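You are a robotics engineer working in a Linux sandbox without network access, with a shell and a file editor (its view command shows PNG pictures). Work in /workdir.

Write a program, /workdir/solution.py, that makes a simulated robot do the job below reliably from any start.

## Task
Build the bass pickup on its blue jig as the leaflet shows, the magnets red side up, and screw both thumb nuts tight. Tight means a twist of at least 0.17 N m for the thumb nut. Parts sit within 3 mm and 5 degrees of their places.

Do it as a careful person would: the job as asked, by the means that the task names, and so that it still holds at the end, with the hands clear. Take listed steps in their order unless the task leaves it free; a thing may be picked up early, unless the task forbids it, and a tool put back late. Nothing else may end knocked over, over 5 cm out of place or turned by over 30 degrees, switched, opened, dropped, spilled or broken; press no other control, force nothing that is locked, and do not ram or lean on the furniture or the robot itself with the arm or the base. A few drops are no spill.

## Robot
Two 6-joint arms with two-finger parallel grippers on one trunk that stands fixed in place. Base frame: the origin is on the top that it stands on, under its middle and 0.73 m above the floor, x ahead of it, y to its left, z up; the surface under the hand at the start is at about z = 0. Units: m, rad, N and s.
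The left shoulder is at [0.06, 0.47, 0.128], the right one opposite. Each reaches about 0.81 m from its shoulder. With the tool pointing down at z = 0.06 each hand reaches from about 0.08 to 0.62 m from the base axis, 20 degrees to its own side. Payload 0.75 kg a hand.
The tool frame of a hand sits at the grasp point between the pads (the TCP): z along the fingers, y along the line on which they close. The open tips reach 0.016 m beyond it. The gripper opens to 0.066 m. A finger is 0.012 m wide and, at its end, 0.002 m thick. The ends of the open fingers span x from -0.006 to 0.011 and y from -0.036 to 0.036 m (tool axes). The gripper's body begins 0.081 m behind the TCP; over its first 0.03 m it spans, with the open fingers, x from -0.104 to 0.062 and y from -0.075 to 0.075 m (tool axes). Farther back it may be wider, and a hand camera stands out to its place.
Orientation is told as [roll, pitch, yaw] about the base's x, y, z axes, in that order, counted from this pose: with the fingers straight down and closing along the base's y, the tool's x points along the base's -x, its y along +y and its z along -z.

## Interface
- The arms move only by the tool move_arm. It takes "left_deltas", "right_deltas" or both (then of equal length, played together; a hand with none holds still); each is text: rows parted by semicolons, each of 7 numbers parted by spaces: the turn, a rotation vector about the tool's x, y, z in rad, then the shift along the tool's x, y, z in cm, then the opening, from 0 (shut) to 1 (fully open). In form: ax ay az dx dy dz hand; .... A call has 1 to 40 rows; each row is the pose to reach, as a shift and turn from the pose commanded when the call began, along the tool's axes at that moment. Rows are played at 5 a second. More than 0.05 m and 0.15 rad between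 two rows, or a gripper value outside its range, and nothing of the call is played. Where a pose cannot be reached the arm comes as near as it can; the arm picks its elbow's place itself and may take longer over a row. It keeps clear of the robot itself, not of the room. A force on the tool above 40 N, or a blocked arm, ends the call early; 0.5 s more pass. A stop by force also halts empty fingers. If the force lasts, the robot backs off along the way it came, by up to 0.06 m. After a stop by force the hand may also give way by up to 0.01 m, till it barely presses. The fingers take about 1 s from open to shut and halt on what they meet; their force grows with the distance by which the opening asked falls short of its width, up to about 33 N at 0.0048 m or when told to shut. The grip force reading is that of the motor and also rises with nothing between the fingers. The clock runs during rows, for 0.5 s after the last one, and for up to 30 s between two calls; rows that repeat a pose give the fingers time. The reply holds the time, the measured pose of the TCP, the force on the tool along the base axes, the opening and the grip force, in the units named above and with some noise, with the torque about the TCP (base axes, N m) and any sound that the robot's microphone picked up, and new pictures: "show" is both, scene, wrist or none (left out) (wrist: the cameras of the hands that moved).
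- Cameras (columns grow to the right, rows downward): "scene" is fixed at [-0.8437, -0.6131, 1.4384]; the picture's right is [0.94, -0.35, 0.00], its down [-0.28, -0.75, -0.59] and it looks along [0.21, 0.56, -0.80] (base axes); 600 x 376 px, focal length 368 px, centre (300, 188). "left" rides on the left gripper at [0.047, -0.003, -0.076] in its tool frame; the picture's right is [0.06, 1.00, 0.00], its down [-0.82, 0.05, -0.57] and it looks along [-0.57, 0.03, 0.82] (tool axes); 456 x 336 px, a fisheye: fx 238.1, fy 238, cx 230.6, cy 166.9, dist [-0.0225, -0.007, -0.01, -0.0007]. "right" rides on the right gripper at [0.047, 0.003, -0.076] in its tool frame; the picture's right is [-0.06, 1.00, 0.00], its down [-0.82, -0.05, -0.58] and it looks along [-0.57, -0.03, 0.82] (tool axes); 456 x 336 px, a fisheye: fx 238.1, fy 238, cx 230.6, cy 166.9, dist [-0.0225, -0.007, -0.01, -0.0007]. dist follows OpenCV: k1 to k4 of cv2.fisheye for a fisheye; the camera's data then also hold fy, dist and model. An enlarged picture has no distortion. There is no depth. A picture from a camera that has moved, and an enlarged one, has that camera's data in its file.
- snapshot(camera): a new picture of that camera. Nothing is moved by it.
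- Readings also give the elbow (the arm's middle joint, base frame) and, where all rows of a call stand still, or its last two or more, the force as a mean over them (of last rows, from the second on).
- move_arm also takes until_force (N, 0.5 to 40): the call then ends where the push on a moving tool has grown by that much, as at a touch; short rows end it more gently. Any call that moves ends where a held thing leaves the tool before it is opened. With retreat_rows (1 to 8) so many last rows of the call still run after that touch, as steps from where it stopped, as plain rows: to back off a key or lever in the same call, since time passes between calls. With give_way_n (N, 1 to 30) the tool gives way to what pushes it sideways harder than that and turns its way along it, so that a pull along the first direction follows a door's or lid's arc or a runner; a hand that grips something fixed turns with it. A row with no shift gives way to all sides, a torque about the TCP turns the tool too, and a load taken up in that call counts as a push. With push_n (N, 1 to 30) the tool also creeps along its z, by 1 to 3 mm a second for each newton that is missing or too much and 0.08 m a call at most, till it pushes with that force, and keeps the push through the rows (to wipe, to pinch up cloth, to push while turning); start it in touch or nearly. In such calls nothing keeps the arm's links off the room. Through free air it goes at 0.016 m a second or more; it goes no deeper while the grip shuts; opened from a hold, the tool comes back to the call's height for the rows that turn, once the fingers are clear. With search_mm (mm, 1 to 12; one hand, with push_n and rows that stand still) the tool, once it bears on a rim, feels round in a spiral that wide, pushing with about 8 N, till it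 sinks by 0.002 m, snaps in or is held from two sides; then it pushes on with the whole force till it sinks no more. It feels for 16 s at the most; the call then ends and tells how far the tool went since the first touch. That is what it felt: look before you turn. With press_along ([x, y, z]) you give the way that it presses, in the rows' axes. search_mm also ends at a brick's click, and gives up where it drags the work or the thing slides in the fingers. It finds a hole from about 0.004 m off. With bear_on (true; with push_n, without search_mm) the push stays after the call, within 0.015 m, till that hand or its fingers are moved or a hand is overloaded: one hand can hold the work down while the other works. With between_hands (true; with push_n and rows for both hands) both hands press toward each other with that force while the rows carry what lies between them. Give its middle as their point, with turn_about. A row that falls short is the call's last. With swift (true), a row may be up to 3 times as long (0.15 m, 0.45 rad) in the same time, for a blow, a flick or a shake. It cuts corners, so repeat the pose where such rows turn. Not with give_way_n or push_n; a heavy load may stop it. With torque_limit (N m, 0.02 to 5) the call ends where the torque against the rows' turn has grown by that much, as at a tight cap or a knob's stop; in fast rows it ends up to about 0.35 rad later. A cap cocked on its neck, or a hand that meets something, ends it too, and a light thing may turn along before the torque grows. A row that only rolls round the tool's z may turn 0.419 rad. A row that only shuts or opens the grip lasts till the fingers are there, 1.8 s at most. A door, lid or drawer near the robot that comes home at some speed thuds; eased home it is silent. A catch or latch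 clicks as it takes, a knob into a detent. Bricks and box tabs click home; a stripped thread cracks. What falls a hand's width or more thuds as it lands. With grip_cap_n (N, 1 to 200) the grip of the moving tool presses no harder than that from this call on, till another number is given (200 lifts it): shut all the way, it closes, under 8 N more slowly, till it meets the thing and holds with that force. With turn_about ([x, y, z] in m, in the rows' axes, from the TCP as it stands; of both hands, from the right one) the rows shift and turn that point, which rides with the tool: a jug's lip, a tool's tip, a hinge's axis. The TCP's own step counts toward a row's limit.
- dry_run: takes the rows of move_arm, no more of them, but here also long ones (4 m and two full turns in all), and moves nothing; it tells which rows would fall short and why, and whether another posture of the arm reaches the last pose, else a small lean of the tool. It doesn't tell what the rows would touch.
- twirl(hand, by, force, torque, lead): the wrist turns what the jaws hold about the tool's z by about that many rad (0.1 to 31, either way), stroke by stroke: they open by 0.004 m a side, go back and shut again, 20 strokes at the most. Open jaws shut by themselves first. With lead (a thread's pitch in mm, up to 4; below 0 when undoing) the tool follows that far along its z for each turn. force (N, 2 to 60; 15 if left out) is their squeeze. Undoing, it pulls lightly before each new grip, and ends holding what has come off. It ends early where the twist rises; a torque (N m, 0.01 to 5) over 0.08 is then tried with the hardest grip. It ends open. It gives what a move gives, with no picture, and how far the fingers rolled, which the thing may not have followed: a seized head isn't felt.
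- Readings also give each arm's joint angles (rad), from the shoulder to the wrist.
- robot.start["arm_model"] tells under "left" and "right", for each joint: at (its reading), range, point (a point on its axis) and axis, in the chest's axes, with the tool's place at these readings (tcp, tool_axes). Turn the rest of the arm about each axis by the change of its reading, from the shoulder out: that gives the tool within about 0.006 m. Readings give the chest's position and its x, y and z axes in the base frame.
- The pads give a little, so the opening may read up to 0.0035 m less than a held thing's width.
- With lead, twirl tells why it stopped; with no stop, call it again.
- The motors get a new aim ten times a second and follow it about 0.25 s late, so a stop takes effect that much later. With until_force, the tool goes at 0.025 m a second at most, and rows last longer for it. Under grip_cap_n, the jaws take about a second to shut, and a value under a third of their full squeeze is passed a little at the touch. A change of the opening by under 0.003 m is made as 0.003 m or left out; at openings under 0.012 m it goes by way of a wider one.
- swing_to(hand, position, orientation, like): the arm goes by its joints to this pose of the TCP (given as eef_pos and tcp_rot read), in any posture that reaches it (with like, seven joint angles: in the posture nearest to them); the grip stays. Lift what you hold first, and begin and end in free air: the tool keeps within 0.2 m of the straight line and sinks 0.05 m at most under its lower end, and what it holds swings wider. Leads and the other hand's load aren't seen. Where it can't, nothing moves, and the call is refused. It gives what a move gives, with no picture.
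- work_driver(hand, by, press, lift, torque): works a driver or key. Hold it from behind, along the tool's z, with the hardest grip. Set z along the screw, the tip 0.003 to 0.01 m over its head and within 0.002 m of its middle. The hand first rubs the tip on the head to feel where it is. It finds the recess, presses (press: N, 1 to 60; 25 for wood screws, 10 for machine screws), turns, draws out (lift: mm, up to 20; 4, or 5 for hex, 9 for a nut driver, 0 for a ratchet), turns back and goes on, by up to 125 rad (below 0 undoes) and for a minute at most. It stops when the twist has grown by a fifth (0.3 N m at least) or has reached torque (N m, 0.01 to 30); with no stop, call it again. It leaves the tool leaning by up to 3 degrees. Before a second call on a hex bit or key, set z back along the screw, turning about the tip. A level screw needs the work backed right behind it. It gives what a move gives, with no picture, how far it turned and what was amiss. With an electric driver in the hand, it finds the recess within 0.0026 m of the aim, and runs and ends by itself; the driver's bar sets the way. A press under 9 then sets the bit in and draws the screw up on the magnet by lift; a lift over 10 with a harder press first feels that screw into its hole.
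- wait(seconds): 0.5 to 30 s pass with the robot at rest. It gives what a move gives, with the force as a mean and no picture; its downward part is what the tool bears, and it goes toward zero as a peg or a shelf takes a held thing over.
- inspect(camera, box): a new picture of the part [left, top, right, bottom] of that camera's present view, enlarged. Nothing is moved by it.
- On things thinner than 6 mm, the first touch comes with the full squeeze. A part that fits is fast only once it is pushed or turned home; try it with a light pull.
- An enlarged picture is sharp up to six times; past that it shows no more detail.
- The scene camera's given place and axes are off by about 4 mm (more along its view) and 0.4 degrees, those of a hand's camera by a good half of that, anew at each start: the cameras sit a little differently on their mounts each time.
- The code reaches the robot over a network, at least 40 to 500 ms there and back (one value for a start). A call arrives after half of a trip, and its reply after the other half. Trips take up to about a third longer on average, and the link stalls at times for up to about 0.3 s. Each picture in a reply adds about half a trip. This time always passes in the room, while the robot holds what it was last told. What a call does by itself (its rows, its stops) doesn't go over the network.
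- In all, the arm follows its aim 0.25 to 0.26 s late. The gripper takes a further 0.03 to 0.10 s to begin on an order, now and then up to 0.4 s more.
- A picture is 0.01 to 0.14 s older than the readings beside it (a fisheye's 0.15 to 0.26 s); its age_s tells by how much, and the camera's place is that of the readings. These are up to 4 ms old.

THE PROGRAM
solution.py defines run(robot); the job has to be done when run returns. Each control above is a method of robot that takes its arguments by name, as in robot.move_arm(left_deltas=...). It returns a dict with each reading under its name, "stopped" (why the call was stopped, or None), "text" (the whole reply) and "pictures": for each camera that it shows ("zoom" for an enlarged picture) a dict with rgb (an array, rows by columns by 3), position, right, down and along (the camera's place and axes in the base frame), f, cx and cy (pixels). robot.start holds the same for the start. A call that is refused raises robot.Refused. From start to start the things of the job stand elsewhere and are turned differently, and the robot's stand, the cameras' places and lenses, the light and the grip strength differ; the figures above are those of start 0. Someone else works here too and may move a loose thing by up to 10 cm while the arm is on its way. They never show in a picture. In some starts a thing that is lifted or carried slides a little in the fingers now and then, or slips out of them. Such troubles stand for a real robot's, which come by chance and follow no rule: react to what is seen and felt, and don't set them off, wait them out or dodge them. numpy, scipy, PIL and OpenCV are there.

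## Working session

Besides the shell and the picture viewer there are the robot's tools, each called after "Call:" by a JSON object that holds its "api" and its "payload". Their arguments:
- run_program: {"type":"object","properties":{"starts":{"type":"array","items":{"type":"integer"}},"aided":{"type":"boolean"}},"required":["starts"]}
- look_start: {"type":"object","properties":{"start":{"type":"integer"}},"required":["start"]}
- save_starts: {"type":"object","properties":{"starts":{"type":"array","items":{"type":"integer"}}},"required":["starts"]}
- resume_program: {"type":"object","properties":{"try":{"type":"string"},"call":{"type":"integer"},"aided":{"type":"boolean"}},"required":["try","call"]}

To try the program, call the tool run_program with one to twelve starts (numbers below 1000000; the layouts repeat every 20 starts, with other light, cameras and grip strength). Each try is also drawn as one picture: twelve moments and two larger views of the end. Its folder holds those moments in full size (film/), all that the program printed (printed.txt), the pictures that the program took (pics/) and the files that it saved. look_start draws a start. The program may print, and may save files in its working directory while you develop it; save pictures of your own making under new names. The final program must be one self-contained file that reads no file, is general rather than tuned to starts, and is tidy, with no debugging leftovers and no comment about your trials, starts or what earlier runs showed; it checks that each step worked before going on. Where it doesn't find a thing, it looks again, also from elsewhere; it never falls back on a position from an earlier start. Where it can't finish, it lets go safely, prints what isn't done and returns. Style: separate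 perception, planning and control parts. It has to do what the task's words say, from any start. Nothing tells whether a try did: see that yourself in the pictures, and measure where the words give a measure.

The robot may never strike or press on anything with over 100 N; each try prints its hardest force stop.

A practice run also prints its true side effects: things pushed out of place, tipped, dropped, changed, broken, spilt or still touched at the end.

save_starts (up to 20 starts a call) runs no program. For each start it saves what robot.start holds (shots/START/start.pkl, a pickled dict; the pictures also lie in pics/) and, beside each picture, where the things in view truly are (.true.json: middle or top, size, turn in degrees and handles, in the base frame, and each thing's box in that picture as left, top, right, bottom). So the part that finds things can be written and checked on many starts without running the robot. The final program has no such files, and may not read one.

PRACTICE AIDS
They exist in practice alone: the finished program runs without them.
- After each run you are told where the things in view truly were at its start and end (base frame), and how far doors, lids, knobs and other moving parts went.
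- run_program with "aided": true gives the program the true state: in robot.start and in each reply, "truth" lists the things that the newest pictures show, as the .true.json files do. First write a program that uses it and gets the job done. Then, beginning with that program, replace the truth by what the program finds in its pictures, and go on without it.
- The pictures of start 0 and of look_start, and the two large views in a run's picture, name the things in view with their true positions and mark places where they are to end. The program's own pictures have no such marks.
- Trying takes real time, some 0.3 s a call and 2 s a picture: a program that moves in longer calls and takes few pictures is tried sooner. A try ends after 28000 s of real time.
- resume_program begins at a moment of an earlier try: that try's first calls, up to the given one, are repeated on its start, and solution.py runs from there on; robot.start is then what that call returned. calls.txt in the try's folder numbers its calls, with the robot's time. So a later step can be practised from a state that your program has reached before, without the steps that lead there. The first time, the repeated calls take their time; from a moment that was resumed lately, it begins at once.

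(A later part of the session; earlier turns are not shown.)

```bash
cd /workdir; cat src/20_vision.py src/25_search.py
```

```text
# ======================================================================================
# Perception
# ======================================================================================

def camera_pose(picture):
    axes = np.array([picture["right"], picture["down"], picture["along"]]).T
    return pose(Rotation.from_matrix(axes).as_matrix(), picture["position"])


class Lens:
    """Maps points in a camera's frame to pixels: a pinhole, or a fisheye if dist is given."""

    def __init__(self, picture):
        self.focal = picture["f"]
        self.centre = np.array([picture["cx"], picture["cy"]]) - 0.5
        self.dist = picture.get("dist")
        self.size = np.array(picture["rgb"].shape[1::-1])

    def pixels(self, points):
        if self.dist is None:
            return points[..., :2] / np.maximum(points[..., 2:], 1e-3) * self.focal + self.centre
        radius = np.hypot(points[..., 0], points[..., 1]) + 1e-12
        angle = np.arctan2(radius, points[..., 2])
        bent = angle * np.polyval(np.r_[self.dist[::-1], 1.0], angle ** 2)
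        return points[..., :2] * (self.focal * bent / radius)[..., None] + self.centre

    def holds(self, pixels, border=2):
        return ((pixels >= border) & (pixels <= self.size - 1 - border)).all(axis=-1)


def sample(image, pixels):
    grid = pixels.astype(np.float32)
    values = cv2.remap(image, grid[..., 0], grid[..., 1], cv2.INTER_LINEAR, borderMode=cv2.BORDER_REPLICATE)
    return values.reshape(*pixels.shape[:-1], -1)


def grain_of(image, faint):
    """Each pixel's edge direction as (cos 2a, sin 2a), weighted by how clear the edge is."""
    gx, gy = (np.atleast_3d(cv2.Sobel(image, cv2.CV_32F, *d, scale=1 / 8)) for d in ((1, 0), (0, 1)))
    doubled = np.dstack([(gx * gx - gy * gy).sum(axis=2), 2 * (gx * gy).sum(axis=2)])
    return doubled / ((gx * gx + gy * gy).sum(axis=2, keepdims=True) + (2 * faint) ** 2)


class Tones:
    """A picture prepared for finding edges: in all its colours, or by blueness alone."""

    def __init__(self, rgb, tone):
        image = cv2.GaussianBlur(16 * np.sqrt(rgb.astype(np.float32) + 6), (0, 0), 0.7)
        if tone == "blue":
            image = 200 * (image[..., 2:] - image[..., :1]) / image.mean(axis=2, keepdims=True)
        self.image = image
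        self.faint = max(1.2, 1.1 * np.median(np.linalg.norm(image[:, 2:] - image[:, :-2], axis=2)))

    @cached_property
    def grain(self):
        return grain_of(self.image, self.faint)


class View:
    """A hand camera's picture, with the posture and finger opening it was taken at."""

    def __init__(self, picture, linkage, q, width):
        self.rgb = picture["rgb"]
        self.lens = Lens(picture)
        self.linkage, self.q, self.width = linkage, q, width
        self.tones = lru_cache(partial(Tones, self.rgb))
        self.others = []
        self.locate()

    def locate(self):
        """Places the view by the present calibration."""
        self.tool = self.linkage.true_tool(self.q)
        self.camera = self.tool @ self.linkage.true_mount()
        self.from_base = inverse(self.camera)
        self.eye = self.camera[:3, 3]

    def pixels(self, points):
        return self.lens.pixels(carry(self.from_base, points))

    def _screens(self):
        return self.others + [Thing(fingers(self.width), self.tool)]

    def sees(self, points, past=None):
        """Which points are in the picture and not behind a finger or another known thing."""
        seen = self.lens.holds(self.pixels(points))
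        if not seen.any():
            return seen
        rays = unit(points - self.eye)
        for thing in self._screens():
            middle = thing.middle - self.eye
            if thing.shape is not past and (rays @ middle).max() ** 2 > middle @ middle - thing.shape.radius ** 2:
                for planes in thing.shape.solids:
                    seen &= ~blocked(points, self.eye, moved_planes(thing.pose, planes), 0.4 * MM)
        return seen

    def uncovered(self):
        """A mask that is 1 away from the picture's border, the fingers and the known things."""
        mask = np.ones(self.rgb.shape[:2], np.uint8)
        for thing in self._screens():
            for lump in thing.shape.lumps:
                points = carry(self.from_base @ thing.pose, lump)
                if points[:, 2].min() > 0.002:
                    cv2.fillConvexPoly(mask, cv2.convexHull(self.lens.pixels(points).round().astype(np.int32)), 0)
        return cv2.erode(mask, np.ones((9, 9)), borderType=cv2.BORDER_CONSTANT, borderValue=0)

    def laid_flat(self, image, corner, step, size):
        """An image of this enlarged view as it falls on a level square grid, whose rows follow x."""
        grid = np.c_[(0, step, 0, 0), (step, 0, 0, 0), (*corner, 1)]
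        lens = np.c_[np.eye(3, 2) * self.lens.focal, (*self.lens.centre, 1)]
        return cv2.warpPerspective(image, lens @ self.from_base[:3] @ grid, (size, size), flags=cv2.INTER_LINEAR | cv2.WARP_INVERSE_MAP)

    def edges_of(self, shape, m):
        edges = shape.outline(carry(inverse(m), self.eye))
        return edges[self.sees(carry(m, edges[:, :3]), shape if shape.name == "fingers" else None)]

    def trace(self, edges, m):
        """Pixels of the edge samples, and the unit normals that point to their right."""
        at = self.pixels(carry(m, edges[:, :3]))
        along = unit(self.pixels(carry(m, edges[:, :3] + 1e-4 * edges[:, 3:6])) - at)
        return at, np.c_[-along[:, 1], along[:, 0]]

    def snap(self, shape, edges, m, reach):
        """Looks across each edge sample for the picture's edge: pixel, normal, clearness."""
        tones = self.tones(shape.tone)
        at, normal = self.trace(edges, m)
        along = np.c_[normal[:, 1], -normal[:, 0]]
        offsets = np.arange(-np.ceil(reach) - 1, np.ceil(reach) + 1.1, 0.5)
        lines = at[:, None] + normal[:, None] * offsets[:, None]
        profile = sum(sample(tones.image, lines + k * along[:, None]) for k in (-1, 0, 1)) / 3
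        change = (profile[:, 2:] - profile[:, :-2]) / tones.faint
        strength = np.linalg.norm(change, axis=2) * (edges[:, 6:7] * change.sum(axis=2) <= 0)
        before, here, after = strength[:, :-2], strength[:, 1:-1], strength[:, 2:]
        offsets = offsets[2:-2]
        peaks = here * ((here >= after) & (here > before))
        merit = peaks / (peaks + 4) * np.exp(-0.5 * (offsets / (0.7 * reach)) ** 2)
        best = (np.arange(len(edges)), np.argmax(merit, axis=1))
        bend = np.minimum(before[best] - 2 * here[best] + after[best], -1e-6)
        offset = offsets[best[1]] + np.clip(0.25 * (before[best] - after[best]) / bend, -0.25, 0.25)
        return at + normal * offset[:, None], normal, peaks[best]

    def scale_at(self, point):
        """Pixels per metre at this point."""
        return self.lens.focal / max(0.02, carry(self.from_base, point)[2])


@dataclass(eq=False)
class Sighting(Thing):
    """A thing as fitted to so many edge samples."""
    count: int = 0
    covariance: np.ndarray = None

    def support(self):
        return (self.score - 0.3) * self.count


def fit(views, shape, start, spread, reach=2 * MM, prior=None, shares=(1.0, 0.7, 0.45, 0.25, 0.0)):
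    """Pulls a shape onto the pictures' edges. Spread: how far it may be from the prior, per axis."""
    prior = start if prior is None else prior
    spread = np.maximum(spread, 1e-6)
    m = start
    for share in shares:
        found = []
        for view in views:
            edges = view.edges_of(shape, m)
            if len(edges):
                span = np.clip(share * reach * view.scale_at(m[:3, 3]), 2.0, 40.0)
                found.append((view, edges, span, *view.snap(shape, edges, m, span)))
        if not found:
            return Sighting(shape, m, 0.0, 0, np.diag(spread ** 2))

        def misses(trial):
            return np.concatenate([((view.pixels(carry(trial, edges[:, :3])) - at) * normal).sum(axis=1)
                                   for view, edges, _, at, normal, _ in found])

        clear = np.concatenate([clearness for *_, clearness in found])
        trust = np.clip((clear - 1) / 3, 0, 1)
        softness = np.concatenate([np.full(len(edges), max(0.45, span / 5)) for _, edges, span, *_ in found])
        miss = misses(m)
        slopes = np.array([(misses(m @ nudge(1e-5 * e)) - miss) / 1e-5 for e in np.eye(6)]).T
        away = difference(prior, m)
        step = np.zeros(6)
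        for widen in (2.5, 1.5, 1.0, 1.0):
            weights = trust / (1 + ((miss + slopes @ step) / (widen * softness)) ** 2) ** 2 / (3 * softness) ** 2
            covariance = np.linalg.inv(slopes.T @ (weights[:, None] * slopes) + np.diag(spread ** -2.0))
            step = -covariance @ (slopes.T @ (weights * miss) + away / spread ** 2)
        m = m @ nudge(step)
    hits = np.clip(clear - 1, 0, 1) * np.exp(-0.5 * (misses(m) / 0.9) ** 2)
    return Sighting(shape, m, float(hits.mean()), len(hits), covariance)


def slide(view, shape, poses, span, blur=1.0):
    """Of these poses, each shifted across the picture by up to span, the one that suits it best."""
    scale = view.scale_at(poses[0][:3, 3])
    stride = max(1, int(blur))
    ticks = np.arange(-int(span * scale / stride), int(span * scale / stride) + 1) * stride
    border = ticks[-1] + 1
    grain = cv2.GaussianBlur(view.tones(shape.tone).grain, (0, 0), blur)
    grain = cv2.copyMakeBorder(grain, border, border, border, border, cv2.BORDER_CONSTANT)
    best, best_pose = -np.inf, poses[0]
    for m in poses:
        edges = view.edges_of(shape, m)
        at, normal = view.trace(edges, m)
        merit = np.zeros((len(ticks), len(ticks)), np.float32)
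        for (x, y), (nx, ny) in zip(np.round(at).astype(int) + 1, normal):
            patch = grain[y:y + 2 * border - 1:stride, x:x + 2 * border - 1:stride]
            merit += patch @ np.float32([nx * nx - ny * ny, 2 * nx * ny])
        row, column = np.unravel_index(np.argmax(merit), merit.shape)
        if merit[row, column] / (len(edges) + 30) > best:
            best = merit[row, column] / (len(edges) + 30)
            best_pose = shift(*view.camera[:3, :2] @ (ticks[column], ticks[row]) / scale) @ m
    return best_pose


LOOSE = np.r_[[0.02] * 3, [0.1] * 3]
ROUGH = np.r_[[4 * MM] * 3, [0.15] * 3]
CLOSE = np.r_[[0.7 * MM] * 3, [0.01] * 3]


def acquire(view, shape, rough, span, swing=0.0, axis=UP, spread=LOOSE, blur=2.0):
    """Fits a shape that may be off by this span, and by this swing about an axis."""
    turns = np.linspace(-swing, swing, 1 + 2 * round(swing / 0.035))
    slid = slide(view, shape, [shape.turned(rough, turn(a * axis @ rough[:3, :3])) for a in turns], span, blur)
    reach = np.clip(7 / view.scale_at(slid[:3, 3]), 1.2 * MM, 3 * MM)
    return max((fit([view], shape, fit([view], shape, m, spread, reach).pose, spread, reach / 3) for m in (slid, rough)),
               key=Sighting.support)


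def spread_at(m, along, height, tip, swing):
    """Spreads along and about a pose's own axes, from those along and about the base's."""
    return np.sqrt(np.r_[np.square([along, along, height]) @ m[:3, :3] ** 2, np.square([tip, tip, swing]) @ m[:3, :3] ** 2])


def redness(views, m):
    """How red the top of a magnet at this pose shows: 1 to -1 from each view that sees it."""
    points = carry(m, [(x * MM, 0, 0.1 * MM) for x in np.linspace(-14, 14, 15)])
    votes = 0.0
    for view in views:
        seen = view.sees(points)
        if unit(view.eye - m[:3, 3]) @ m[:3, 2] > 0.25 and seen.sum() > 3:
            red, green, blue = np.median(sample(view.rgb, view.pixels(points[seen])[None])[0], axis=0)
            votes += np.clip(8 * (red - max(green, blue)) / (red + 10) - 2.2, -1, 1)
    return votes


def right_way_up(views, found):
    """Of a sighting and its doubles, the one that the views bear out best."""
    shape = found.shape
    starts = [found.pose] + [shape.turned(found.pose, double) for double in shape.doubles]
    if shape is MAGNET:
        return fit(views, shape, max(starts, key=partial(redness, views)), CLOSE, 0.6 * MM)
    return max((fit(views, shape, m, CLOSE, 0.5 * MM) for m in starts), key=Sighting.support)


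class Relief:
    """The views' edges, gathered on a stack of level grids. What stands in a grid's plane
    falls on the same cells from every view, so a part's edges can be looked up there."""

    WAYS = 8        # edge directions told apart
    UNIT = 500      # what one view counts in the whole-number sums

    def __init__(self, views, tone, low, high, cell):
        self.low, self.cell = np.array(low, float), cell
        self.steps = np.array([cell, cell, 2 * cell])
        nx, ny, nz = np.ceil((high - self.low) / self.steps).astype(int) + 1
        total = np.zeros((nz, nx, ny, 3), np.int16)
        for view in views:
            self._gather(view, tone, total)
        angles = 2 * np.pi * np.arange(self.WAYS) / self.WAYS
        self.layers = np.zeros((self.WAYS, nz, nx, ny), np.int8)
        for k, sums in enumerate(total):
            mean = sums[..., :2] / (sums[..., 2:] + np.float32(0.7 * self.UNIT))
            for way, angle in enumerate(angles):
                self.layers[way, k] = mean @ np.float32([np.cos(angle), -np.sin(angle)]) * 60

    def _gather(self, view, tone, total):
        """Lays the view flat on the middle grid, and from there onto the others."""
        middle = self.low[2] + self.steps[2] * len(total) / 2
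        origin = view.eye[:2] - 0.3
        lay_flat = partial(view.laid_flat, corner=(*origin, middle), step=self.cell / 2, size=int(1.2 / self.cell))
        tones, open_ground = view.tones(tone), lay_flat(view.uncovered())
        grain = grain_of(lay_flat(tones.image), tones.faint) * open_ground[..., None]
        flat = (self.UNIT * np.dstack([2 * cv2.GaussianBlur(grain, (0, 0), 1.5), open_ground])).astype(np.int16)
        for k, layer in enumerate(total):
            scale = (view.eye[2] - middle) / (view.eye[2] - self.low[2] - k * self.steps[2])
            x0, y0 = (view.eye[:2] + scale * (self.low[:2] - view.eye[:2]) - origin) / (self.cell / 2)
            warp = np.array([[2 * scale, 0, y0], [0, 2 * scale, x0]])
            layer += cv2.warpAffine(flat, warp, layer.shape[1::-1], flags=cv2.INTER_LINEAR | cv2.WARP_INVERSE_MAP)

    def _stencil(self, shape, m):
        """Cells and directions of the edges that show from above; no one direction may outweigh the rest."""
        edges = [shape.outline(carry(inverse(m), UP))]
        if shape.is_round and abs(m[2, 2]) > 0.9:
            edges += [circle(x, 0, z, radius, 12) for x, radius, top, bottom in shape.flanks
                      for z in np.arange(bottom, top - 2 * MM, 5 * MM)]
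        edges = np.vstack(edges)
        along = edges[:, 3:6] @ m[:3, :3].T
        ways = np.round(np.arctan2(along[:, 1], along[:, 0]) * self.WAYS / np.pi) % self.WAYS
        stencil = np.c_[np.round(carry(m, edges[:, :3]) / self.steps), ways][np.abs(along[:, 2]) < 0.7].astype(int)
        stencil = stencil[np.unique(stencil // (2, 2, 1, 2), axis=0, return_index=True)[1]]
        groups = [stencil[stencil[:, 3] == way] for way in range(self.WAYS)]
        most = max(6, len(stencil) // 6)
        return np.vstack([group[::1 + len(group) // most] for group in groups])

    def match(self, shape, attitudes, rise):
        """Places for the shape, best first, with its lowest point up to rise above the lowest grid."""
        pad = int(shape.radius / self.cell) + 2
        depth, nx, ny = self.layers[0].shape
        best, which = np.zeros((nx - 2 * pad, ny - 2 * pad), np.float32), np.zeros((2, nx - 2 * pad, ny - 2 * pad), int)
        poses = [raised(m, -shape.lowest(m)) for m in (attitude @ shift(*-shape.middle) for attitude in attitudes)]
        for index, m in enumerate(poses):
            stencil = self._stencil(shape, m)
            levels = min(int(rise / self.steps[2]) + 1, depth - stencil[:, 2].max())
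            merit = np.zeros((levels, *best.shape), np.int16)
            for i, j, k, way in stencil:
                merit += self.layers[way][k:k + levels, pad + i:nx - pad + i, pad + j:ny - pad + j]
            top = merit.max(axis=0) / np.float32(len(stencil) + 10)
            better = top > best
            best[better], which[0, better], which[1, better] = top[better], index, merit[:, better].argmax(axis=0)
        peaks = np.argwhere((best == cv2.dilate(best, np.ones((7, 7)))) & (best > 0))
        peaks = peaks[np.argsort(-best[tuple(peaks.T)])[:200]]
        return [shift(*self.low + self.steps * (i + pad, j + pad, which[1, i, j])) @ poses[which[0, i, j]] for i, j in peaks]


def attitudes_of(shape, lies, cell):
    """Each way of lying, turned about the upright in steps of about a cell at the shape's ends."""
    count = int(np.pi * shape.radius / (1.6 * cell))
    attitudes = []
    for lie in lies:
        if shape.is_round and abs(lie[2, 2]) > 0.99:
            attitudes.append(lie)
        else:
            halves = 2 if shape is NUT else 1
            attitudes += [rot_z(np.pi * k / count) @ lie for k in range(halves * count)]
    return attitudes


def examine(views, shape, start):
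    """Fits a shape to all views that show it; each view is then scored with some slack of its own."""
    views = [view for view in views if len(view.edges_of(shape, start)) > 15]
    found = fit(views, shape, fit(views, shape, start, ROUGH, 2.5 * MM).pose, ROUGH, 1.2 * MM)
    apart = [fit([view], shape, found.pose, CLOSE, 0.8 * MM, shares=(1.0, 0.0)) for view in views]
    count = sum(sighting.count for sighting in apart)
    score = sum(sighting.score * sighting.count for sighting in apart) / (count + 20)
    if shape is MAGNET:
        score += 0.15 * np.clip(max(redness(views, shape.turned(found.pose, roll)) for roll in rolls(0, 90, 180, 270)) - 1, -1, 1)
    return Sighting(shape, found.pose, score, count, found.covariance)


def search(views, shape, low, high, count, lies=None, admits=None):
    """Sightings, best first, of a shape whose middle is over the box and whose foot is in it.

    admits: tells whether a thing could be at its pose at all.
    """
    cell = float(np.clip(shape.radius / 20, 1.25 * MM, 2.5 * MM))
    lies = shape.lies if lies is None else lies
    tallest = max(np.ptp(carry(lie, shape.corners)[:, 2]) for lie in lies)
    border = np.array([1, 1, 0]) * (shape.radius + 3 * cell)
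    relief = Relief(views, shape.tone, low - border, high + border + UP * tallest, cell)
    starts = (Thing(shape, m) for m in relief.match(shape, attitudes_of(shape, lies, cell), high[2] - low[2]))
    sightings = (examine(views, shape, start.pose) for start in itertools.islice(filter(admits, starts), count))
    return sorted(sightings, key=lambda found: -found.score)


def free_spots(views, jig):
    """Spots on the board near the jig where the views show no edges."""
    cell = 2 * MM
    x, y = np.meshgrid(np.arange(-0.25, 0.25, cell), np.arange(-0.15, 0.16, cell))
    points = carry(level(jig), np.dstack([x, y, np.full_like(x, BOARD_TOP - jig[2, 3])]))
    edgy, seen = np.zeros((2, *x.shape))
    for view in views:
        pixels, tones = view.pixels(points), view.tones("colour")
        inside = sample(view.uncovered(), pixels)[..., 0] == 1
        edgy += inside * (np.linalg.norm(grain_of(sample(tones.image, pixels), 2 * tones.faint), axis=2) > 0.5)
        seen += inside
    room = cell * cv2.distanceTransform(np.pad((seen > 1) & (edgy < 0.6 * seen), 1).astype(np.uint8), cv2.DIST_L2, 5)[1:-1, 1:-1]
    return list(points[::10, ::10][room[::10, ::10] > 22 * MM][:, :2])
```

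Call:
{"api": "run_program", "payload": {"starts": [0,1,2,3,4,6,7,8,10,13,16,17], "aided": true}}

```text
start 0: the program ran to its end; ended at 1476 s after 765 calls; force stops 0; side effects: pickup nut0 is still touched; picture: runs/022_start0/film.png
truly, at the start (base frame, m): baseplate middle [0.23, 0.24, 0.021], turned -90.0 degrees; spacer frame middle [0.315, 0.24, 0.024], turned -90.0 degrees; bar magnet middle [0.388, 0.275, 0.023], turned -90.0 degrees; bar magnet middle [0.388, 0.205, 0.023], turned -90.0 degrees; wound coil middle [0.166, -0.162, 0.015], turned -98.0 degrees; wound coil middle [0.429, -0.203, 0.021], turned -92.0 degrees; pole piece middle [0.384, -0.043, 0.025], turned 57.0 degrees; pole piece middle [0.465, -0.234, 0.025], turned -45.0 degrees; pole piece middle [0.234, -0.257, 0.025], turned 106.0 degrees; pole piece middle [0.316, -0.244, 0.025], turned 46.0 degrees; pole piece middle [0.438, -0.102, 0.025], turned -175.0 degrees; pole piece middle [0.431, -0.139, 0.025], turned 178.0 degrees; pole piece middle [0.219, -0.128, 0.025], turned -166.0 degrees; pole piece middle [0.379, -0.271, 0.025], turned -151.0 degrees; pickup cover middle [0.428, 0.035, 0.02], turned -90.0 degrees; thumb nut middle [0.132, -0.059, 0.013], turned -101.0 degrees
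truly, at the end (base frame, m): baseplate middle [0.32, 0.034, 0.041], turned -90.0 degrees; spacer frame middle [0.32, 0.034, 0.046], turned -90.0 degrees; bar magnet middle [0.32, 0.015, 0.046], turned 90.0 degrees; bar magnet middle [0.32, 0.054, 0.046], turned 90.0 degrees; wound coil middle [0.332, 0.035, 0.055], turned -90.0 degrees; wound coil middle [0.308, 0.035, 0.055], turned 90.0 degrees; pole piece middle [0.331, 0.025, 0.055], turned 146.0 degrees; pole piece middle [0.309, 0.007, 0.055], turned 103.0 degrees; pole piece middle [0.308, 0.064, 0.055], turned -124.0 degrees; pole piece middle [0.331, 0.044, 0.055], turned -138.0 degrees; pole piece middle [0.332, 0.006, 0.055], turned 124.0 degrees; pole piece middle [0.308, 0.026, 0.055], turned -79.0 degrees; pole piece middle [0.331, 0.063, 0.055], turned -56.0 degrees; pole piece middle [0.308, 0.045, 0.055], turned 101.0 degrees; pickup cover middle [0.32, 0.036, 0.059], turned -90.0 degrees; thumb nut middle [0.32, -0.025, 0.066], turned -149.0 degrees
           ~~~~^^^^^
  File "solution.py", line 2212, in _dog
    if _time.time() - _T0 > LIMIT: _bark()
                                   ~~~~~^^
  File "solution.py", line 2207, in _bark
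    def _bark(*a): raise Halt('WATCHDOG')
                   ^^^^^^^^^^^^^^^^^^^^^^
<run_path>.Halt: WATCHDOG

start 1: the program ran to its end; ended at 720 s after 328 calls; force stops 0; side effects: none; picture: runs/022_start1/film.png
truly, at the start (base frame, m): baseplate middle [0.23, 0.24, 0.021], turned -90.0 degrees; spacer frame middle [0.315, 0.24, 0.024], turned -90.0 degrees; bar magnet middle [0.388, 0.275, 0.023], turned -90.0 degrees; bar magnet middle [0.388, 0.205, 0.023], turned -90.0 degrees; wound coil middle [0.172, -0.109, 0.017], turned 161.0 degrees; wound coil middle [0.274, -0.17, 0.025], turned -90.0 degrees; pole piece middle [0.384, 0.105, 0.025], turned -54.0 degrees; pole piece middle [0.16, -0.163, 0.013], turned -49.0 degrees; pole piece middle [0.275, -0.247, 0.025], turned 171.0 degrees; pole piece middle [0.157, -0.238, 0.005], turned 88.0 degrees; pole piece middle [0.398, -0.28, 0.025], turned -69.0 degrees; pole piece middle [0.422, 0.108, 0.025], turned 178.0 degrees; pole piece middle [0.467, -0.307, 0.025], turned 66.0 degrees; pole piece middle [0.305, -0.165, 0.025], turned -85.0 degrees; pickup cover middle [0.443, -0.017, 0.02], turned 75.0 degrees; thumb nut middle [0.136, -0.02, 0.013], turned -67.0 degrees
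truly, at the end (base frame, m): baseplate middle [0.32, 0.035, 0.041], turned -90.0 degrees; spacer frame middle [0.32, 0.035, 0.047], turned -90.0 degrees; bar magnet middle [0.321, 0.013, 0.05], turned -90.0 degrees; bar magnet middle [0.321, 0.054, 0.046], turned 90.0 degrees; wound coil middle [0.172, -0.109, 0.017], turned 161.0 degrees; wound coil middle [0.274, -0.17, 0.025], turned -90.0 degrees; pole piece middle [0.384, 0.105, 0.025], turned -54.0 degrees; pole piece middle [0.16, -0.163, 0.013], turned -49.0 degrees; pole piece middle [0.275, -0.247, 0.025], turned 171.0 degrees; pole piece middle [0.157, -0.238, 0.005], turned 88.0 degrees; pole piece middle [0.398, -0.28, 0.025], turned -69.0 degrees; pole piece middle [0.422, 0.108, 0.025], turned 178.0 degrees; pole piece middle [0.467, -0.307, 0.025], turned 66.0 degrees; pole piece middle [0.305, -0.165, 0.025], turned -85.0 degrees; pickup cover middle [0.443, -0.017, 0.02], turned 75.0 degrees; thumb nut middle [0.136, -0.02, 0.013], turned -67.0 degrees
Not finished: the bar magnet did not go in

start 2: the program ran to its end; ended at 1303 s after 683 calls; force stops 0; side effects: pickup nut0 is still touched; picture: runs/022_start2/film.png
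truly, at the start (base frame, m): baseplate middle [0.23, 0.24, 0.021], turned -90.0 degrees; spacer frame middle [0.315, 0.24, 0.024], turned -90.0 degrees; bar magnet middle [0.388, 0.275, 0.023], turned -90.0 degrees; bar magnet middle [0.388, 0.205, 0.023], turned -90.0 degrees; wound coil middle [0.154, -0.126, 0.011], turned 98.0 degrees; wound coil middle [0.274, -0.17, 0.025], turned -90.0 degrees; pole piece middle [0.43, -0.237, 0.025], turned 38.0 degrees; pole piece middle [0.395, 0.006, 0.025], turned 110.0 degrees; pole piece middle [0.244, -0.21, 0.025], turned -23.0 degrees; pole piece middle [0.337, -0.29, 0.025], turned -120.0 degrees; pole piece middle [0.475, -0.249, 0.025], turned -26.0 degrees; pole piece middle [0.478, -0.019, 0.025], turned -90.0 degrees; pole piece middle [0.439, -0.105, 0.025], turned 106.0 degrees; pickup cover middle [0.375, 0.357, 0.02], turned -176.0 degrees; thumb nut middle [0.228, -0.027, 0.025], turned -38.0 degrees; thumb nut middle [0.2, 0.115, 0.025], turned 119.0 degrees
truly, at the end (base frame, m): baseplate middle [0.32, 0.036, 0.041], turned -90.0 degrees; spacer frame middle [0.32, 0.036, 0.046], turned -90.0 degrees; bar magnet middle [0.32, 0.055, 0.046], turned 90.0 degrees; bar magnet middle [0.32, 0.016, 0.046], turned -90.0 degrees; wound coil middle [0.332, 0.035, 0.056], turned 90.0 degrees; wound coil middle [0.309, 0.035, 0.056], turned -90.0 degrees; pole piece middle [0.332, 0.025, 0.055], turned -101.0 degrees; pole piece middle [0.332, 0.044, 0.055], turned 56.0 degrees; pole piece middle [0.332, 0.063, 0.055], turned -146.0 degrees; pole piece middle [0.308, 0.064, 0.055], turned 93.0 degrees; pole piece middle [0.332, 0.006, 0.055], turned -169.0 degrees; pole piece middle [0.309, 0.007,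 0.055], turned -102.0 degrees; pole piece middle [0.309, 0.045, 0.055], turned -79.0 degrees; pole piece middle [0.308, 0.026, 0.055], turned 2.0 degrees; pickup cover middle [0.32, 0.034, 0.059], turned -90.0 degrees; thumb nut middle [0.32, -0.025, 0.069], turned -157.0 degrees
           ~~~~^^^^^
  File "solution.py", line 2212, in _dog
    if _time.time() - _T0 > LIMIT: _bark()
                                   ~~~~~^^
  File "solution.py", line 2207, in _bark
    def _bark(*a): raise Halt('WATCHDOG')
                   ^^^^^^^^^^^^^^^^^^^^^^
<run_path>.Halt: WATCHDOG

start 3: the program ran to its end; ended at 852 s after 458 calls; force stops 0; side effects: none; picture: runs/022_start3/film.png
truly, at the start (base frame, m): baseplate middle [0.23, 0.19, 0.021], turned -90.0 degrees; spacer frame middle [0.315, 0.19, 0.024], turned -90.0 degrees; bar magnet middle [0.388, 0.225, 0.023], turned -90.0 degrees; bar magnet middle [0.388, 0.155, 0.023], turned -90.0 degrees; wound coil middle [0.162, -0.222, 0.016], turned -174.0 degrees; wound coil middle [0.287, -0.23, 0.022], turned 89.0 degrees; pole piece middle [0.487, 0.069, 0.025], turned 140.0 degrees; pole piece middle [0.203, -0.156, 0.025], turned 83.0 degrees; pole piece middle [0.14, -0.271, 0.013], turned 122.0 degrees; pole piece middle [0.342, -0.377, 0.025], turned -118.0 degrees; pole piece middle [0.46, -0.325, 0.025], turned 172.0 degrees; pole piece middle [0.273, -0.126, 0.025], turned 58.0 degrees; pole piece middle [0.455, -0.183, 0.025], turned -70.0 degrees; pole piece middle [0.479, -0.274, 0.025], turned -53.0 degrees; pickup cover middle [0.428, -0.015, 0.02], turned -90.0 degrees; thumb nut middle [0.143, 0.106, 0.013], turned 7.0 degrees
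truly, at the end (base frame, m): baseplate middle [0.32, -0.015, 0.041], turned 90.0 degrees; spacer frame middle [0.321, -0.016, 0.047], turned -90.0 degrees; bar magnet middle [0.32, 0.004, 0.046], turned 90.0 degrees; bar magnet middle [0.321, -0.035, 0.046], turned 90.0 degrees; wound coil middle [0.252, -0.029, 0.021], turned -99.0 degrees; wound coil middle [0.338, -0.016, 0.059], turned -98.0 degrees; pole piece middle [0.487, 0.069, 0.025], turned 140.0 degrees; pole piece middle [0.203, -0.156, 0.025], turned 83.0 degrees; pole piece middle [0.14, -0.271, 0.013], turned 122.0 degrees; pole piece middle [0.342, -0.377, 0.025], turned -118.0 degrees; pole piece middle [0.46, -0.325, 0.025], turned 172.0 degrees; pole piece middle [0.273, -0.126, 0.025], turned 58.0 degrees; pole piece middle [0.455, -0.183, 0.025], turned -70.0 degrees; pole piece middle [0.479, -0.274, 0.025], turned -53.0 degrees; pickup cover middle [0.428, -0.015, 0.02], turned -90.0 degrees; thumb nut middle [0.143, 0.106, 0.013], turned 7.0 degrees
Not finished: the wound coil did not go in

start 4: the program ran to its end; ended at 775 s after 376 calls; force stops 4, the hardest at 48 N; side effects: none; picture: runs/022_start4/film.png
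truly, at the start (base frame, m): baseplate middle [0.23, 0.24, 0.021], turned -90.0 degrees; spacer frame middle [0.315, 0.24, 0.024], turned -90.0 degrees; bar magnet middle [0.388, 0.275, 0.023], turned -90.0 degrees; bar magnet middle [0.388, 0.205, 0.023], turned -90.0 degrees; wound coil middle [0.169, -0.118, 0.017], turned -31.0 degrees; wound coil middle [0.304, -0.091, 0.022], turned 25.0 degrees; pole piece middle [0.183, -0.178, 0.025], turned 173.0 degrees; pole piece middle [0.48, -0.079, 0.025], turned -21.0 degrees; pole piece middle [0.207, -0.27, 0.025], turned 167.0 degrees; pole piece middle [0.262, -0.253, 0.025], turned 4.0 degrees; pole piece middle [0.446, 0.224, 0.025], turned 148.0 degrees; pole piece middle [0.476, -0.276, 0.025], turned -10.0 degrees; pole piece middle [0.43, -0.076, 0.025], turned 50.0 degrees; pole piece middle [0.235, -0.152, 0.025], turned -21.0 degrees; pickup cover middle [0.428, 0.035, 0.02], turned -90.0 degrees; thumb nut middle [0.245, -0.008, 0.025], turned -168.0 degrees
truly, at the end (base frame, m): baseplate middle [0.32, 0.035, 0.041], turned -90.0 degrees; spacer frame middle [0.319, 0.035, 0.047], turned -90.0 degrees; bar magnet middle [0.319, 0.016, 0.046], turned -90.0 degrees; bar magnet middle [0.319, 0.054, 0.046], turned 90.0 degrees; wound coil middle [0.21, 0.062, 0.021], turned -90.0 degrees; wound coil middle [0.296, -0.089, 0.021], turned 26.0 degrees; pole piece middle [0.183, -0.178, 0.025], turned 173.0 degrees; pole piece middle [0.207, -0.27, 0.025], turned 167.0 degrees; pole piece middle [0.262, -0.253, 0.025], turned 4.0 degrees; pole piece middle [0.446, 0.224, 0.025], turned 148.0 degrees; pole piece middle [0.476, -0.276, 0.025], turned -10.0 degrees; pole piece middle [0.43, -0.076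, 0.025], turned 50.0 degrees; pole piece middle [0.235, -0.152, 0.025], turned -21.0 degrees; pickup cover middle [0.428, 0.035, 0.02], turned -90.0 degrees; thumb nut middle [0.245, -0.008, 0.025], turned -168.0 degrees; thumb nut middle [0.143, 0.002, 0.013], turned -21.0 degrees
Not finished: the wound coil did not go in

start 6: the program ran to its end; ended at 895 s after 476 calls; force stops 0; side effects: none; picture: runs/022_start6/film.png
truly, at the start (base frame, m): baseplate middle [0.23, 0.24, 0.021], turned -90.0 degrees; spacer frame middle [0.315, 0.24, 0.024], turned -90.0 degrees; bar magnet middle [0.388, 0.275, 0.023], turned -90.0 degrees; bar magnet middle [0.388, 0.205, 0.023], turned -90.0 degrees; wound coil middle [0.181, -0.132, 0.018], turned -171.0 degrees; wound coil middle [0.266, -0.126, 0.024], turned -94.0 degrees; pole piece middle [0.454, -0.118, 0.025], turned 144.0 degrees; pole piece middle [0.442, -0.149, 0.025], turned -78.0 degrees; pole piece middle [0.269, -0.291, 0.025], turned 133.0 degrees; pole piece middle [0.348, -0.296, 0.025], turned -165.0 degrees; pole piece middle [0.484, -0.177, 0.025], turned -75.0 degrees; pole piece middle [0.435, -0.272, 0.025], turned 134.0 degrees; pole piece middle [0.474, -0.273, 0.025], turned 135.0 degrees; pole piece middle [0.307, -0.086, 0.025], turned -51.0 degrees; pickup cover middle [0.435, 0.015, 0.02], turned 102.0 degrees; thumb nut middle [0.156, 0.104, 0.01], turned 94.0 degrees
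truly, at the end (base frame, m): baseplate middle [0.32, 0.035, 0.041], turned -90.0 degrees; spacer frame middle [0.32, 0.035, 0.047], turned -90.0 degrees; bar magnet middle [0.32, 0.015, 0.046], turned -89.0 degrees; bar magnet middle [0.32, 0.054, 0.046], turned 90.0 degrees; wound coil middle [0.332, 0.035, 0.056], turned 90.0 degrees; wound coil middle [0.308, 0.036, 0.056], turned -90.0 degrees; pole piece middle [0.331, 0.026, 0.055], turned 157.0 degrees; pole piece middle [0.308, 0.045, 0.055], turned -38.0 degrees; pole piece middle [0.332, 0.064, 0.055], turned -46.0 degrees; pole piece middle [0.332, 0.045, 0.055], turned 135.0 degrees; pole piece middle [0.332, 0.006, 0.055], turned 0.0 degrees; pole piece middle [0.435, -0.272, 0.025], turned 134.0 degrees; pole piece middle [0.308, 0.026, 0.055], turned 9.0 degrees; pole piece middle [0.308, 0.064, 0.055], turned 72.0 degrees; pickup cover middle [0.435, 0.015, 0.02], turned 102.0 degrees; thumb nut middle [0.156, 0.104, 0.01], turned 94.0 degrees
Not finished: the pole piece did not go in

start 7: the program ran to its end; ended at 1379 s after 713 calls; force stops 0; side effects: none; picture: runs/022_start7/film.png
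truly, at the start (base frame, m): baseplate middle [0.23, 0.29, 0.021], turned -90.0 degrees; spacer frame middle [0.315, 0.29, 0.024], turned -90.0 degrees; bar magnet middle [0.388, 0.325, 0.023], turned -90.0 degrees; bar magnet middle [0.388, 0.255, 0.023], turned -90.0 degrees; wound coil middle [0.452, -0.069, 0.023], turned 175.0 degrees; wound coil middle [0.353, -0.231, 0.021], turned -4.0 degrees; pole piece middle [0.39, 0.175, 0.025], turned -138.0 degrees; pole piece middle [0.454, -0.119, 0.025], turned 130.0 degrees; pole piece middle [0.202, -0.146, 0.025], turned 127.0 degrees; pole piece middle [0.282, -0.218, 0.025], turned 176.0 degrees; pole piece middle [0.484, -0.211, 0.025], turned -169.0 degrees; pole piece middle [0.345, -0.022, 0.025], turned 0.0 degrees; pole piece middle [0.403, -0.269, 0.025], turned 139.0 degrees; pole piece middle [0.496, -0.156, 0.025], turned 174.0 degrees; pickup cover middle [0.462, 0.07, 0.02], turned 83.0 degrees; thumb nut middle [0.191, 0.117, 0.025], turned -113.0 degrees
truly, at the end (base frame, m): baseplate middle [0.32, 0.085, 0.041], turned -90.0 degrees; spacer frame middle [0.32, 0.085, 0.046], turned -90.0 degrees; bar magnet middle [0.32, 0.104, 0.046], turned 90.0 degrees; bar magnet middle [0.32, 0.065, 0.046], turned -90.0 degrees; wound coil middle [0.308, 0.085, 0.055], turned -90.0 degrees; wound coil middle [0.332, 0.085, 0.055], turned -90.0 degrees; pole piece middle [0.309, 0.094, 0.055], turned -103.0 degrees; pole piece middle [0.308, 0.056, 0.055], turned -169.0 degrees; pole piece middle [0.332, 0.113, 0.055], turned -79.0 degrees; pole piece middle [0.309, 0.113, 0.055], turned -11.0 degrees; pole piece middle [0.309, 0.075, 0.055], turned -58.0 degrees; pole piece middle [0.332, 0.094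, 0.055], turned -127.0 degrees; pole piece middle [0.332, 0.075, 0.055], turned -65.0 degrees; pole piece middle [0.332, 0.056, 0.055], turned -79.0 degrees; pickup cover middle [0.32, 0.084, 0.059], turned -90.0 degrees; thumb nut middle [0.32, 0.145, 0.066], turned 62.0 degrees
           ~~~~^^^^^
  File "solution.py", line 2212, in _dog
    if _time.time() - _T0 > LIMIT: _bark()
                                   ~~~~~^^
  File "solution.py", line 2207, in _bark
    def _bark(*a): raise Halt('WATCHDOG')
                   ^^^^^^^^^^^^^^^^^^^^^^
<run_path>.Halt: WATCHDOG

start 8: the program ran to its end; ended at 1139 s after 565 calls; force stops 4, the hardest at 45 N; side effects: none; picture: runs/022_start8/film.png
truly, at the start (base frame, m): baseplate middle [0.23, 0.24, 0.021], turned -90.0 degrees; spacer frame middle [0.315, 0.24, 0.024], turned -90.0 degrees; bar magnet middle [0.388, 0.275, 0.023], turned -90.0 degrees; bar magnet middle [0.388, 0.205, 0.023], turned -90.0 degrees; wound coil middle [0.178, -0.117, 0.018], turned -65.0 degrees; wound coil middle [0.431, -0.178, 0.021], turned -81.0 degrees; pole piece middle [0.377, -0.315, 0.025], turned -148.0 degrees; pole piece middle [0.437, -0.252, 0.025], turned -139.0 degrees; pole piece middle [0.263, -0.216, 0.025], turned 77.0 degrees; pole piece middle [0.319, -0.205, 0.025], turned -32.0 degrees; pole piece middle [0.279, -0.102, 0.025], turned -125.0 degrees; pole piece middle [0.416, 0.144, 0.025], turned 62.0 degrees; pole piece middle [0.463, -0.303, 0.025], turned 90.0 degrees; pole piece middle [0.43, -0.28, 0.025], turned -178.0 degrees; pickup cover middle [0.433, -0.039, 0.02], turned -94.0 degrees; thumb nut middle [0.238, 0.113, 0.025], turned 88.0 degrees
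truly, at the end (base frame, m): baseplate middle [0.32, 0.034, 0.041], turned -90.0 degrees; spacer frame middle [0.32, 0.035, 0.047], turned 90.0 degrees; bar magnet middle [0.32, 0.015, 0.046], turned 90.0 degrees; bar magnet middle [0.32, 0.054, 0.046], turned -90.0 degrees; wound coil middle [0.377, -0.028, 0.023], turned -93.0 degrees; wound coil middle [0.332, 0.035, 0.056], turned -91.0 degrees; pole piece middle [0.377, -0.315, 0.025], turned -148.0 degrees; pole piece middle [0.437, -0.252, 0.025], turned -139.0 degrees; pole piece middle [0.263, -0.216, 0.025], turned 77.0 degrees; pole piece middle [0.319, -0.205, 0.025], turned -32.0 degrees; pole piece middle [0.279, -0.102, 0.025], turned -125.0 degrees; pole piece middle [0.416, 0.144, 0.025], turned 62.0 degrees; pole piece middle [0.463, -0.303, 0.025], turned 90.0 degrees; pole piece middle [0.43, -0.28, 0.025], turned -178.0 degrees; pickup cover middle [0.433, -0.039, 0.02], turned -94.0 degrees; thumb nut middle [0.238, 0.113, 0.025], turned 88.0 degrees
Not finished: the wound coil did not go in

start 10: the program ran to its end; ended at 1197 s after 656 calls; force stops 0; side effects: none; picture: runs/022_start10/film.png
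truly, at the start (base frame, m): baseplate middle [0.23, 0.24, 0.021], turned -90.0 degrees; spacer frame middle [0.315, 0.24, 0.024], turned -90.0 degrees; bar magnet middle [0.388, 0.275, 0.023], turned -90.0 degrees; bar magnet middle [0.388, 0.205, 0.023], turned -90.0 degrees; wound coil middle [0.441, -0.294, 0.021], turned -6.0 degrees; wound coil middle [0.436, -0.081, 0.021], turned -113.0 degrees; pole piece middle [0.49, 0.173, 0.025], turned -97.0 degrees; pole piece middle [0.199, -0.228, 0.025], turned -145.0 degrees; pole piece middle [0.331, -0.303, 0.025], turned -73.0 degrees; pole piece middle [0.373, -0.327, 0.025], turned -124.0 degrees; pole piece middle [0.466, 0.141, 0.025], turned -143.0 degrees; pole piece middle [0.221, -0.12, 0.025], turned -73.0 degrees; pole piece middle [0.286, -0.087, 0.025], turned -91.0 degrees; pickup cover middle [0.412, 0.096, 0.02], turned 90.0 degrees; thumb nut middle [0.242, 0.092, 0.025], turned 170.0 degrees; thumb nut middle [0.243, -0.03, 0.025], turned 31.0 degrees
truly, at the end (base frame, m): baseplate middle [0.32, 0.035, 0.041], turned -90.0 degrees; spacer frame middle [0.32, 0.036, 0.046], turned -90.0 degrees; bar magnet middle [0.32, 0.016, 0.046], turned -90.0 degrees; bar magnet middle [0.32, 0.055, 0.046], turned 90.0 degrees; wound coil middle [0.308, 0.035, 0.056], turned -90.0 degrees; wound coil middle [0.331, 0.035, 0.056], turned -90.0 degrees; pole piece middle [0.309, 0.006, 0.055], turned 95.0 degrees; pole piece middle [0.308, 0.044, 0.055], turned -169.0 degrees; pole piece middle [0.331, 0.025, 0.055], turned -56.0 degrees; pole piece middle [0.308, 0.025, 0.055], turned 17.0 degrees; pole piece middle [0.308, 0.063, 0.055], turned 56.0 degrees; pole piece middle [0.331, 0.044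, 0.055], turned 146.0 degrees; pickup cover middle [0.32, 0.034, 0.059], turned -90.0 degrees; thumb nut middle [0.32, 0.095, 0.066], turned 112.0 degrees; thumb nut middle [0.32, -0.025, 0.066], turned 79.0 degrees; teal t-shirt middle [0.29, -0.456, 0.035], its own corners (two of the hem, then the upper outer ends) [[0.285, -0.537, 0.002], [0.267, -0.461, 0.001], [0.388, -0.44, 0.001], [0.217, -0.517, 0.003]], the middle of its top edge [0.343, -0.364, 0.002], 17% lying open
Not finished: LAST

start 13: the program ran to its end; ended at 1069 s after 543 calls; force stops 0; side effects: none; picture: runs/022_start13/film.png
truly, at the start (base frame, m): baseplate middle [0.23, 0.24, 0.021], turned -90.0 degrees; spacer frame middle [0.315, 0.24, 0.024], turned -90.0 degrees; bar magnet middle [0.388, 0.275, 0.023], turned -90.0 degrees; bar magnet middle [0.388, 0.205, 0.023], turned -90.0 degrees; wound coil middle [0.15, 0.164, 0.011], turned 100.0 degrees; wound coil middle [0.274, -0.17, 0.025], turned -90.0 degrees; pole piece middle [0.417, -0.228, 0.025], turned 7.0 degrees; pole piece middle [0.422, -0.179, 0.025], turned 35.0 degrees; pole piece middle [0.299, -0.267, 0.025], turned 127.0 degrees; pole piece middle [0.223, -0.216, 0.025], turned 140.0 degrees; pole piece middle [0.485, -0.027, 0.025], turned -76.0 degrees; pole piece middle [0.407, -0.3, 0.025], turned -35.0 degrees; pole piece middle [0.484, -0.148, 0.025], turned 165.0 degrees; pole piece middle [0.463, -0.261, 0.025], turned -23.0 degrees; pickup cover middle [0.408, 0.038, 0.02], turned -90.0 degrees; thumb nut middle [0.171, 0.072, 0.025], turned -20.0 degrees
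truly, at the end (base frame, m): baseplate middle [0.32, 0.035, 0.041], turned -90.0 degrees; spacer frame middle [0.32, 0.034, 0.047], turned -90.0 degrees; bar magnet middle [0.32, 0.054, 0.046], turned 90.0 degrees; bar magnet middle [0.32, 0.015, 0.046], turned -90.0 degrees; wound coil middle [0.308, 0.034, 0.056], turned 90.0 degrees; wound coil middle [0.331, 0.035, 0.056], turned 90.0 degrees; pole piece middle [0.331, 0.045, 0.055], turned 22.0 degrees; pole piece middle [0.308, 0.025, 0.055], turned -129.0 degrees; pole piece middle [0.299, -0.267, 0.025], turned 127.0 degrees; pole piece middle [0.331, 0.064, 0.055], turned -101.0 degrees; pole piece middle [0.331, 0.026, 0.055], turned -44.0 degrees; pole piece middle [0.308, 0.063, 0.055], turned 101.0 degrees; pole piece middle [0.308, 0.044, 0.055], turned 8.0 degrees; pickup cover middle [0.408, 0.038, 0.02], turned -90.0 degrees; thumb nut middle [0.171, 0.072, 0.025], turned -20.0 degrees; thumb nut middle [0.2, -0.062, 0.025], turned -164.0 degrees
Not finished: the pole piece did not go in

start 16: the program ran to its end; ended at 568 s after 293 calls; force stops 0; side effects: none; picture: runs/022_start16/film.png
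truly, at the start (base frame, m): baseplate middle [0.23, 0.24, 0.021], turned -90.0 degrees; spacer frame middle [0.315, 0.24, 0.024], turned -90.0 degrees; bar magnet middle [0.388, 0.275, 0.023], turned -90.0 degrees; bar magnet middle [0.388, 0.205, 0.023], turned -90.0 degrees; wound coil middle [0.288, -0.181, 0.024], turned -77.0 degrees; wound coil middle [0.141, -0.136, 0.009], turned -99.0 degrees; pole piece middle [0.44, 0.171, 0.025], turned 12.0 degrees; pole piece middle [0.436, -0.086, 0.025], turned -78.0 degrees; pole piece middle [0.238, -0.249, 0.025], turned 131.0 degrees; pole piece middle [0.278, -0.272, 0.025], turned 112.0 degrees; pole piece middle [0.382, 0.141, 0.025], turned -151.0 degrees; pole piece middle [0.467, 0.134, 0.025], turned 11.0 degrees; pole piece middle [0.36, -0.313, 0.025], turned -47.0 degrees; pole piece middle [0.404, -0.277, 0.025], turned -126.0 degrees; pickup cover middle [0.443, 0.022, 0.02], turned 76.0 degrees; thumb nut middle [0.156, 0.126, 0.013], turned -61.0 degrees
truly, at the end (base frame, m): baseplate middle [0.32, 0.035, 0.041], turned -90.0 degrees; spacer frame middle [0.32, 0.034, 0.047], turned -90.0 degrees; bar magnet middle [0.32, 0.054, 0.046], turned 90.0 degrees; bar magnet middle [0.32, 0.015, 0.046], turned -90.0 degrees; wound coil middle [0.331, 0.034, 0.056], turned 90.0 degrees; wound coil middle [0.228, 0.025, 0.021], turned -91.0 degrees; pole piece middle [0.44, 0.171, 0.025], turned 12.0 degrees; pole piece middle [0.436, -0.086, 0.025], turned -78.0 degrees; pole piece middle [0.238, -0.249, 0.025], turned 131.0 degrees; pole piece middle [0.278, -0.272, 0.025], turned 112.0 degrees; pole piece middle [0.382, 0.141, 0.025], turned -151.0 degrees; pole piece middle [0.467, 0.134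, 0.025], turned 11.0 degrees; pole piece middle [0.36, -0.313, 0.025], turned -47.0 degrees; pole piece middle [0.404, -0.277, 0.025], turned -126.0 degrees; pickup cover middle [0.443, 0.022, 0.02], turned 76.0 degrees; thumb nut middle [0.156, 0.126, 0.013], turned -61.0 degrees
Not finished: the wound coil did not go in

start 17: the program ran to its end; ended at 927 s after 465 calls; force stops 0; side effects: none; picture: runs/022_start17/film.png
truly, at the start (base frame, m): baseplate middle [0.23, 0.24, 0.021], turned -90.0 degrees; spacer frame middle [0.315, 0.24, 0.024], turned -90.0 degrees; bar magnet middle [0.388, 0.275, 0.023], turned -90.0 degrees; bar magnet middle [0.388, 0.205, 0.023], turned -90.0 degrees; wound coil middle [0.253, -0.179, 0.021], turned -90.0 degrees; wound coil middle [0.458, -0.315, 0.021], turned -7.0 degrees; pole piece middle [0.294, -0.171, 0.025], turned -65.0 degrees; pole piece middle [0.432, -0.096, 0.025], turned -101.0 degrees; pole piece middle [0.249, -0.247, 0.025], turned -150.0 degrees; pole piece middle [0.202, -0.237, 0.025], turned -15.0 degrees; pole piece middle [0.447, -0.172, 0.025], turned -37.0 degrees; pole piece middle [0.428, -0.251, 0.025], turned -38.0 degrees; pole piece middle [0.434, -0.058, 0.025], turned -63.0 degrees; pole piece middle [0.267, -0.073, 0.025], turned 53.0 degrees; pickup cover middle [0.463, 0.082, 0.02], turned 85.0 degrees; thumb nut middle [0.122, 0.09, 0.013], turned 170.0 degrees
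truly, at the end (base frame, m): baseplate middle [0.32, 0.035, 0.041], turned -90.0 degrees; spacer frame middle [0.32, 0.035, 0.047], turned 90.0 degrees; bar magnet middle [0.32, 0.016, 0.046], turned 90.0 degrees; bar magnet middle [0.32, 0.055, 0.046], turned 90.0 degrees; wound coil middle [0.331, 0.035, 0.056], turned 90.0 degrees; wound coil middle [0.309, 0.036, 0.056], turned 90.0 degrees; pole piece middle [0.309, 0.045, 0.055], turned 45.0 degrees; pole piece middle [0.309, 0.064, 0.055], turned 124.0 degrees; pole piece middle [0.308, 0.026, 0.055], turned -49.0 degrees; pole piece middle [0.331, 0.025, 0.055], turned -34.0 degrees; pole piece middle [0.331, 0.044, 0.055], turned 110.0 degrees; pickup cover middle [0.463, 0.082, 0.02], turned 85.0 degrees; thumb nut middle [0.122, 0.09, 0.013], turned 170.0 degrees; thumb nut middle [0.147, -0.044, 0.013], turned -29.0 degrees; teal t-shirt middle [0.29, -0.456, 0.035], its own corners (two of the hem, then the upper outer ends) [[0.285, -0.537, 0.002], [0.267, -0.461, 0.001], [0.388, -0.44, 0.001], [0.217, -0.517, 0.003]], the middle of its top edge [0.343, -0.364, 0.002], 17% lying open; yellow plug middle [0.284, -0.646, 0.006], turned -15.0 degrees
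Not finished: the pole piece did not go in
```

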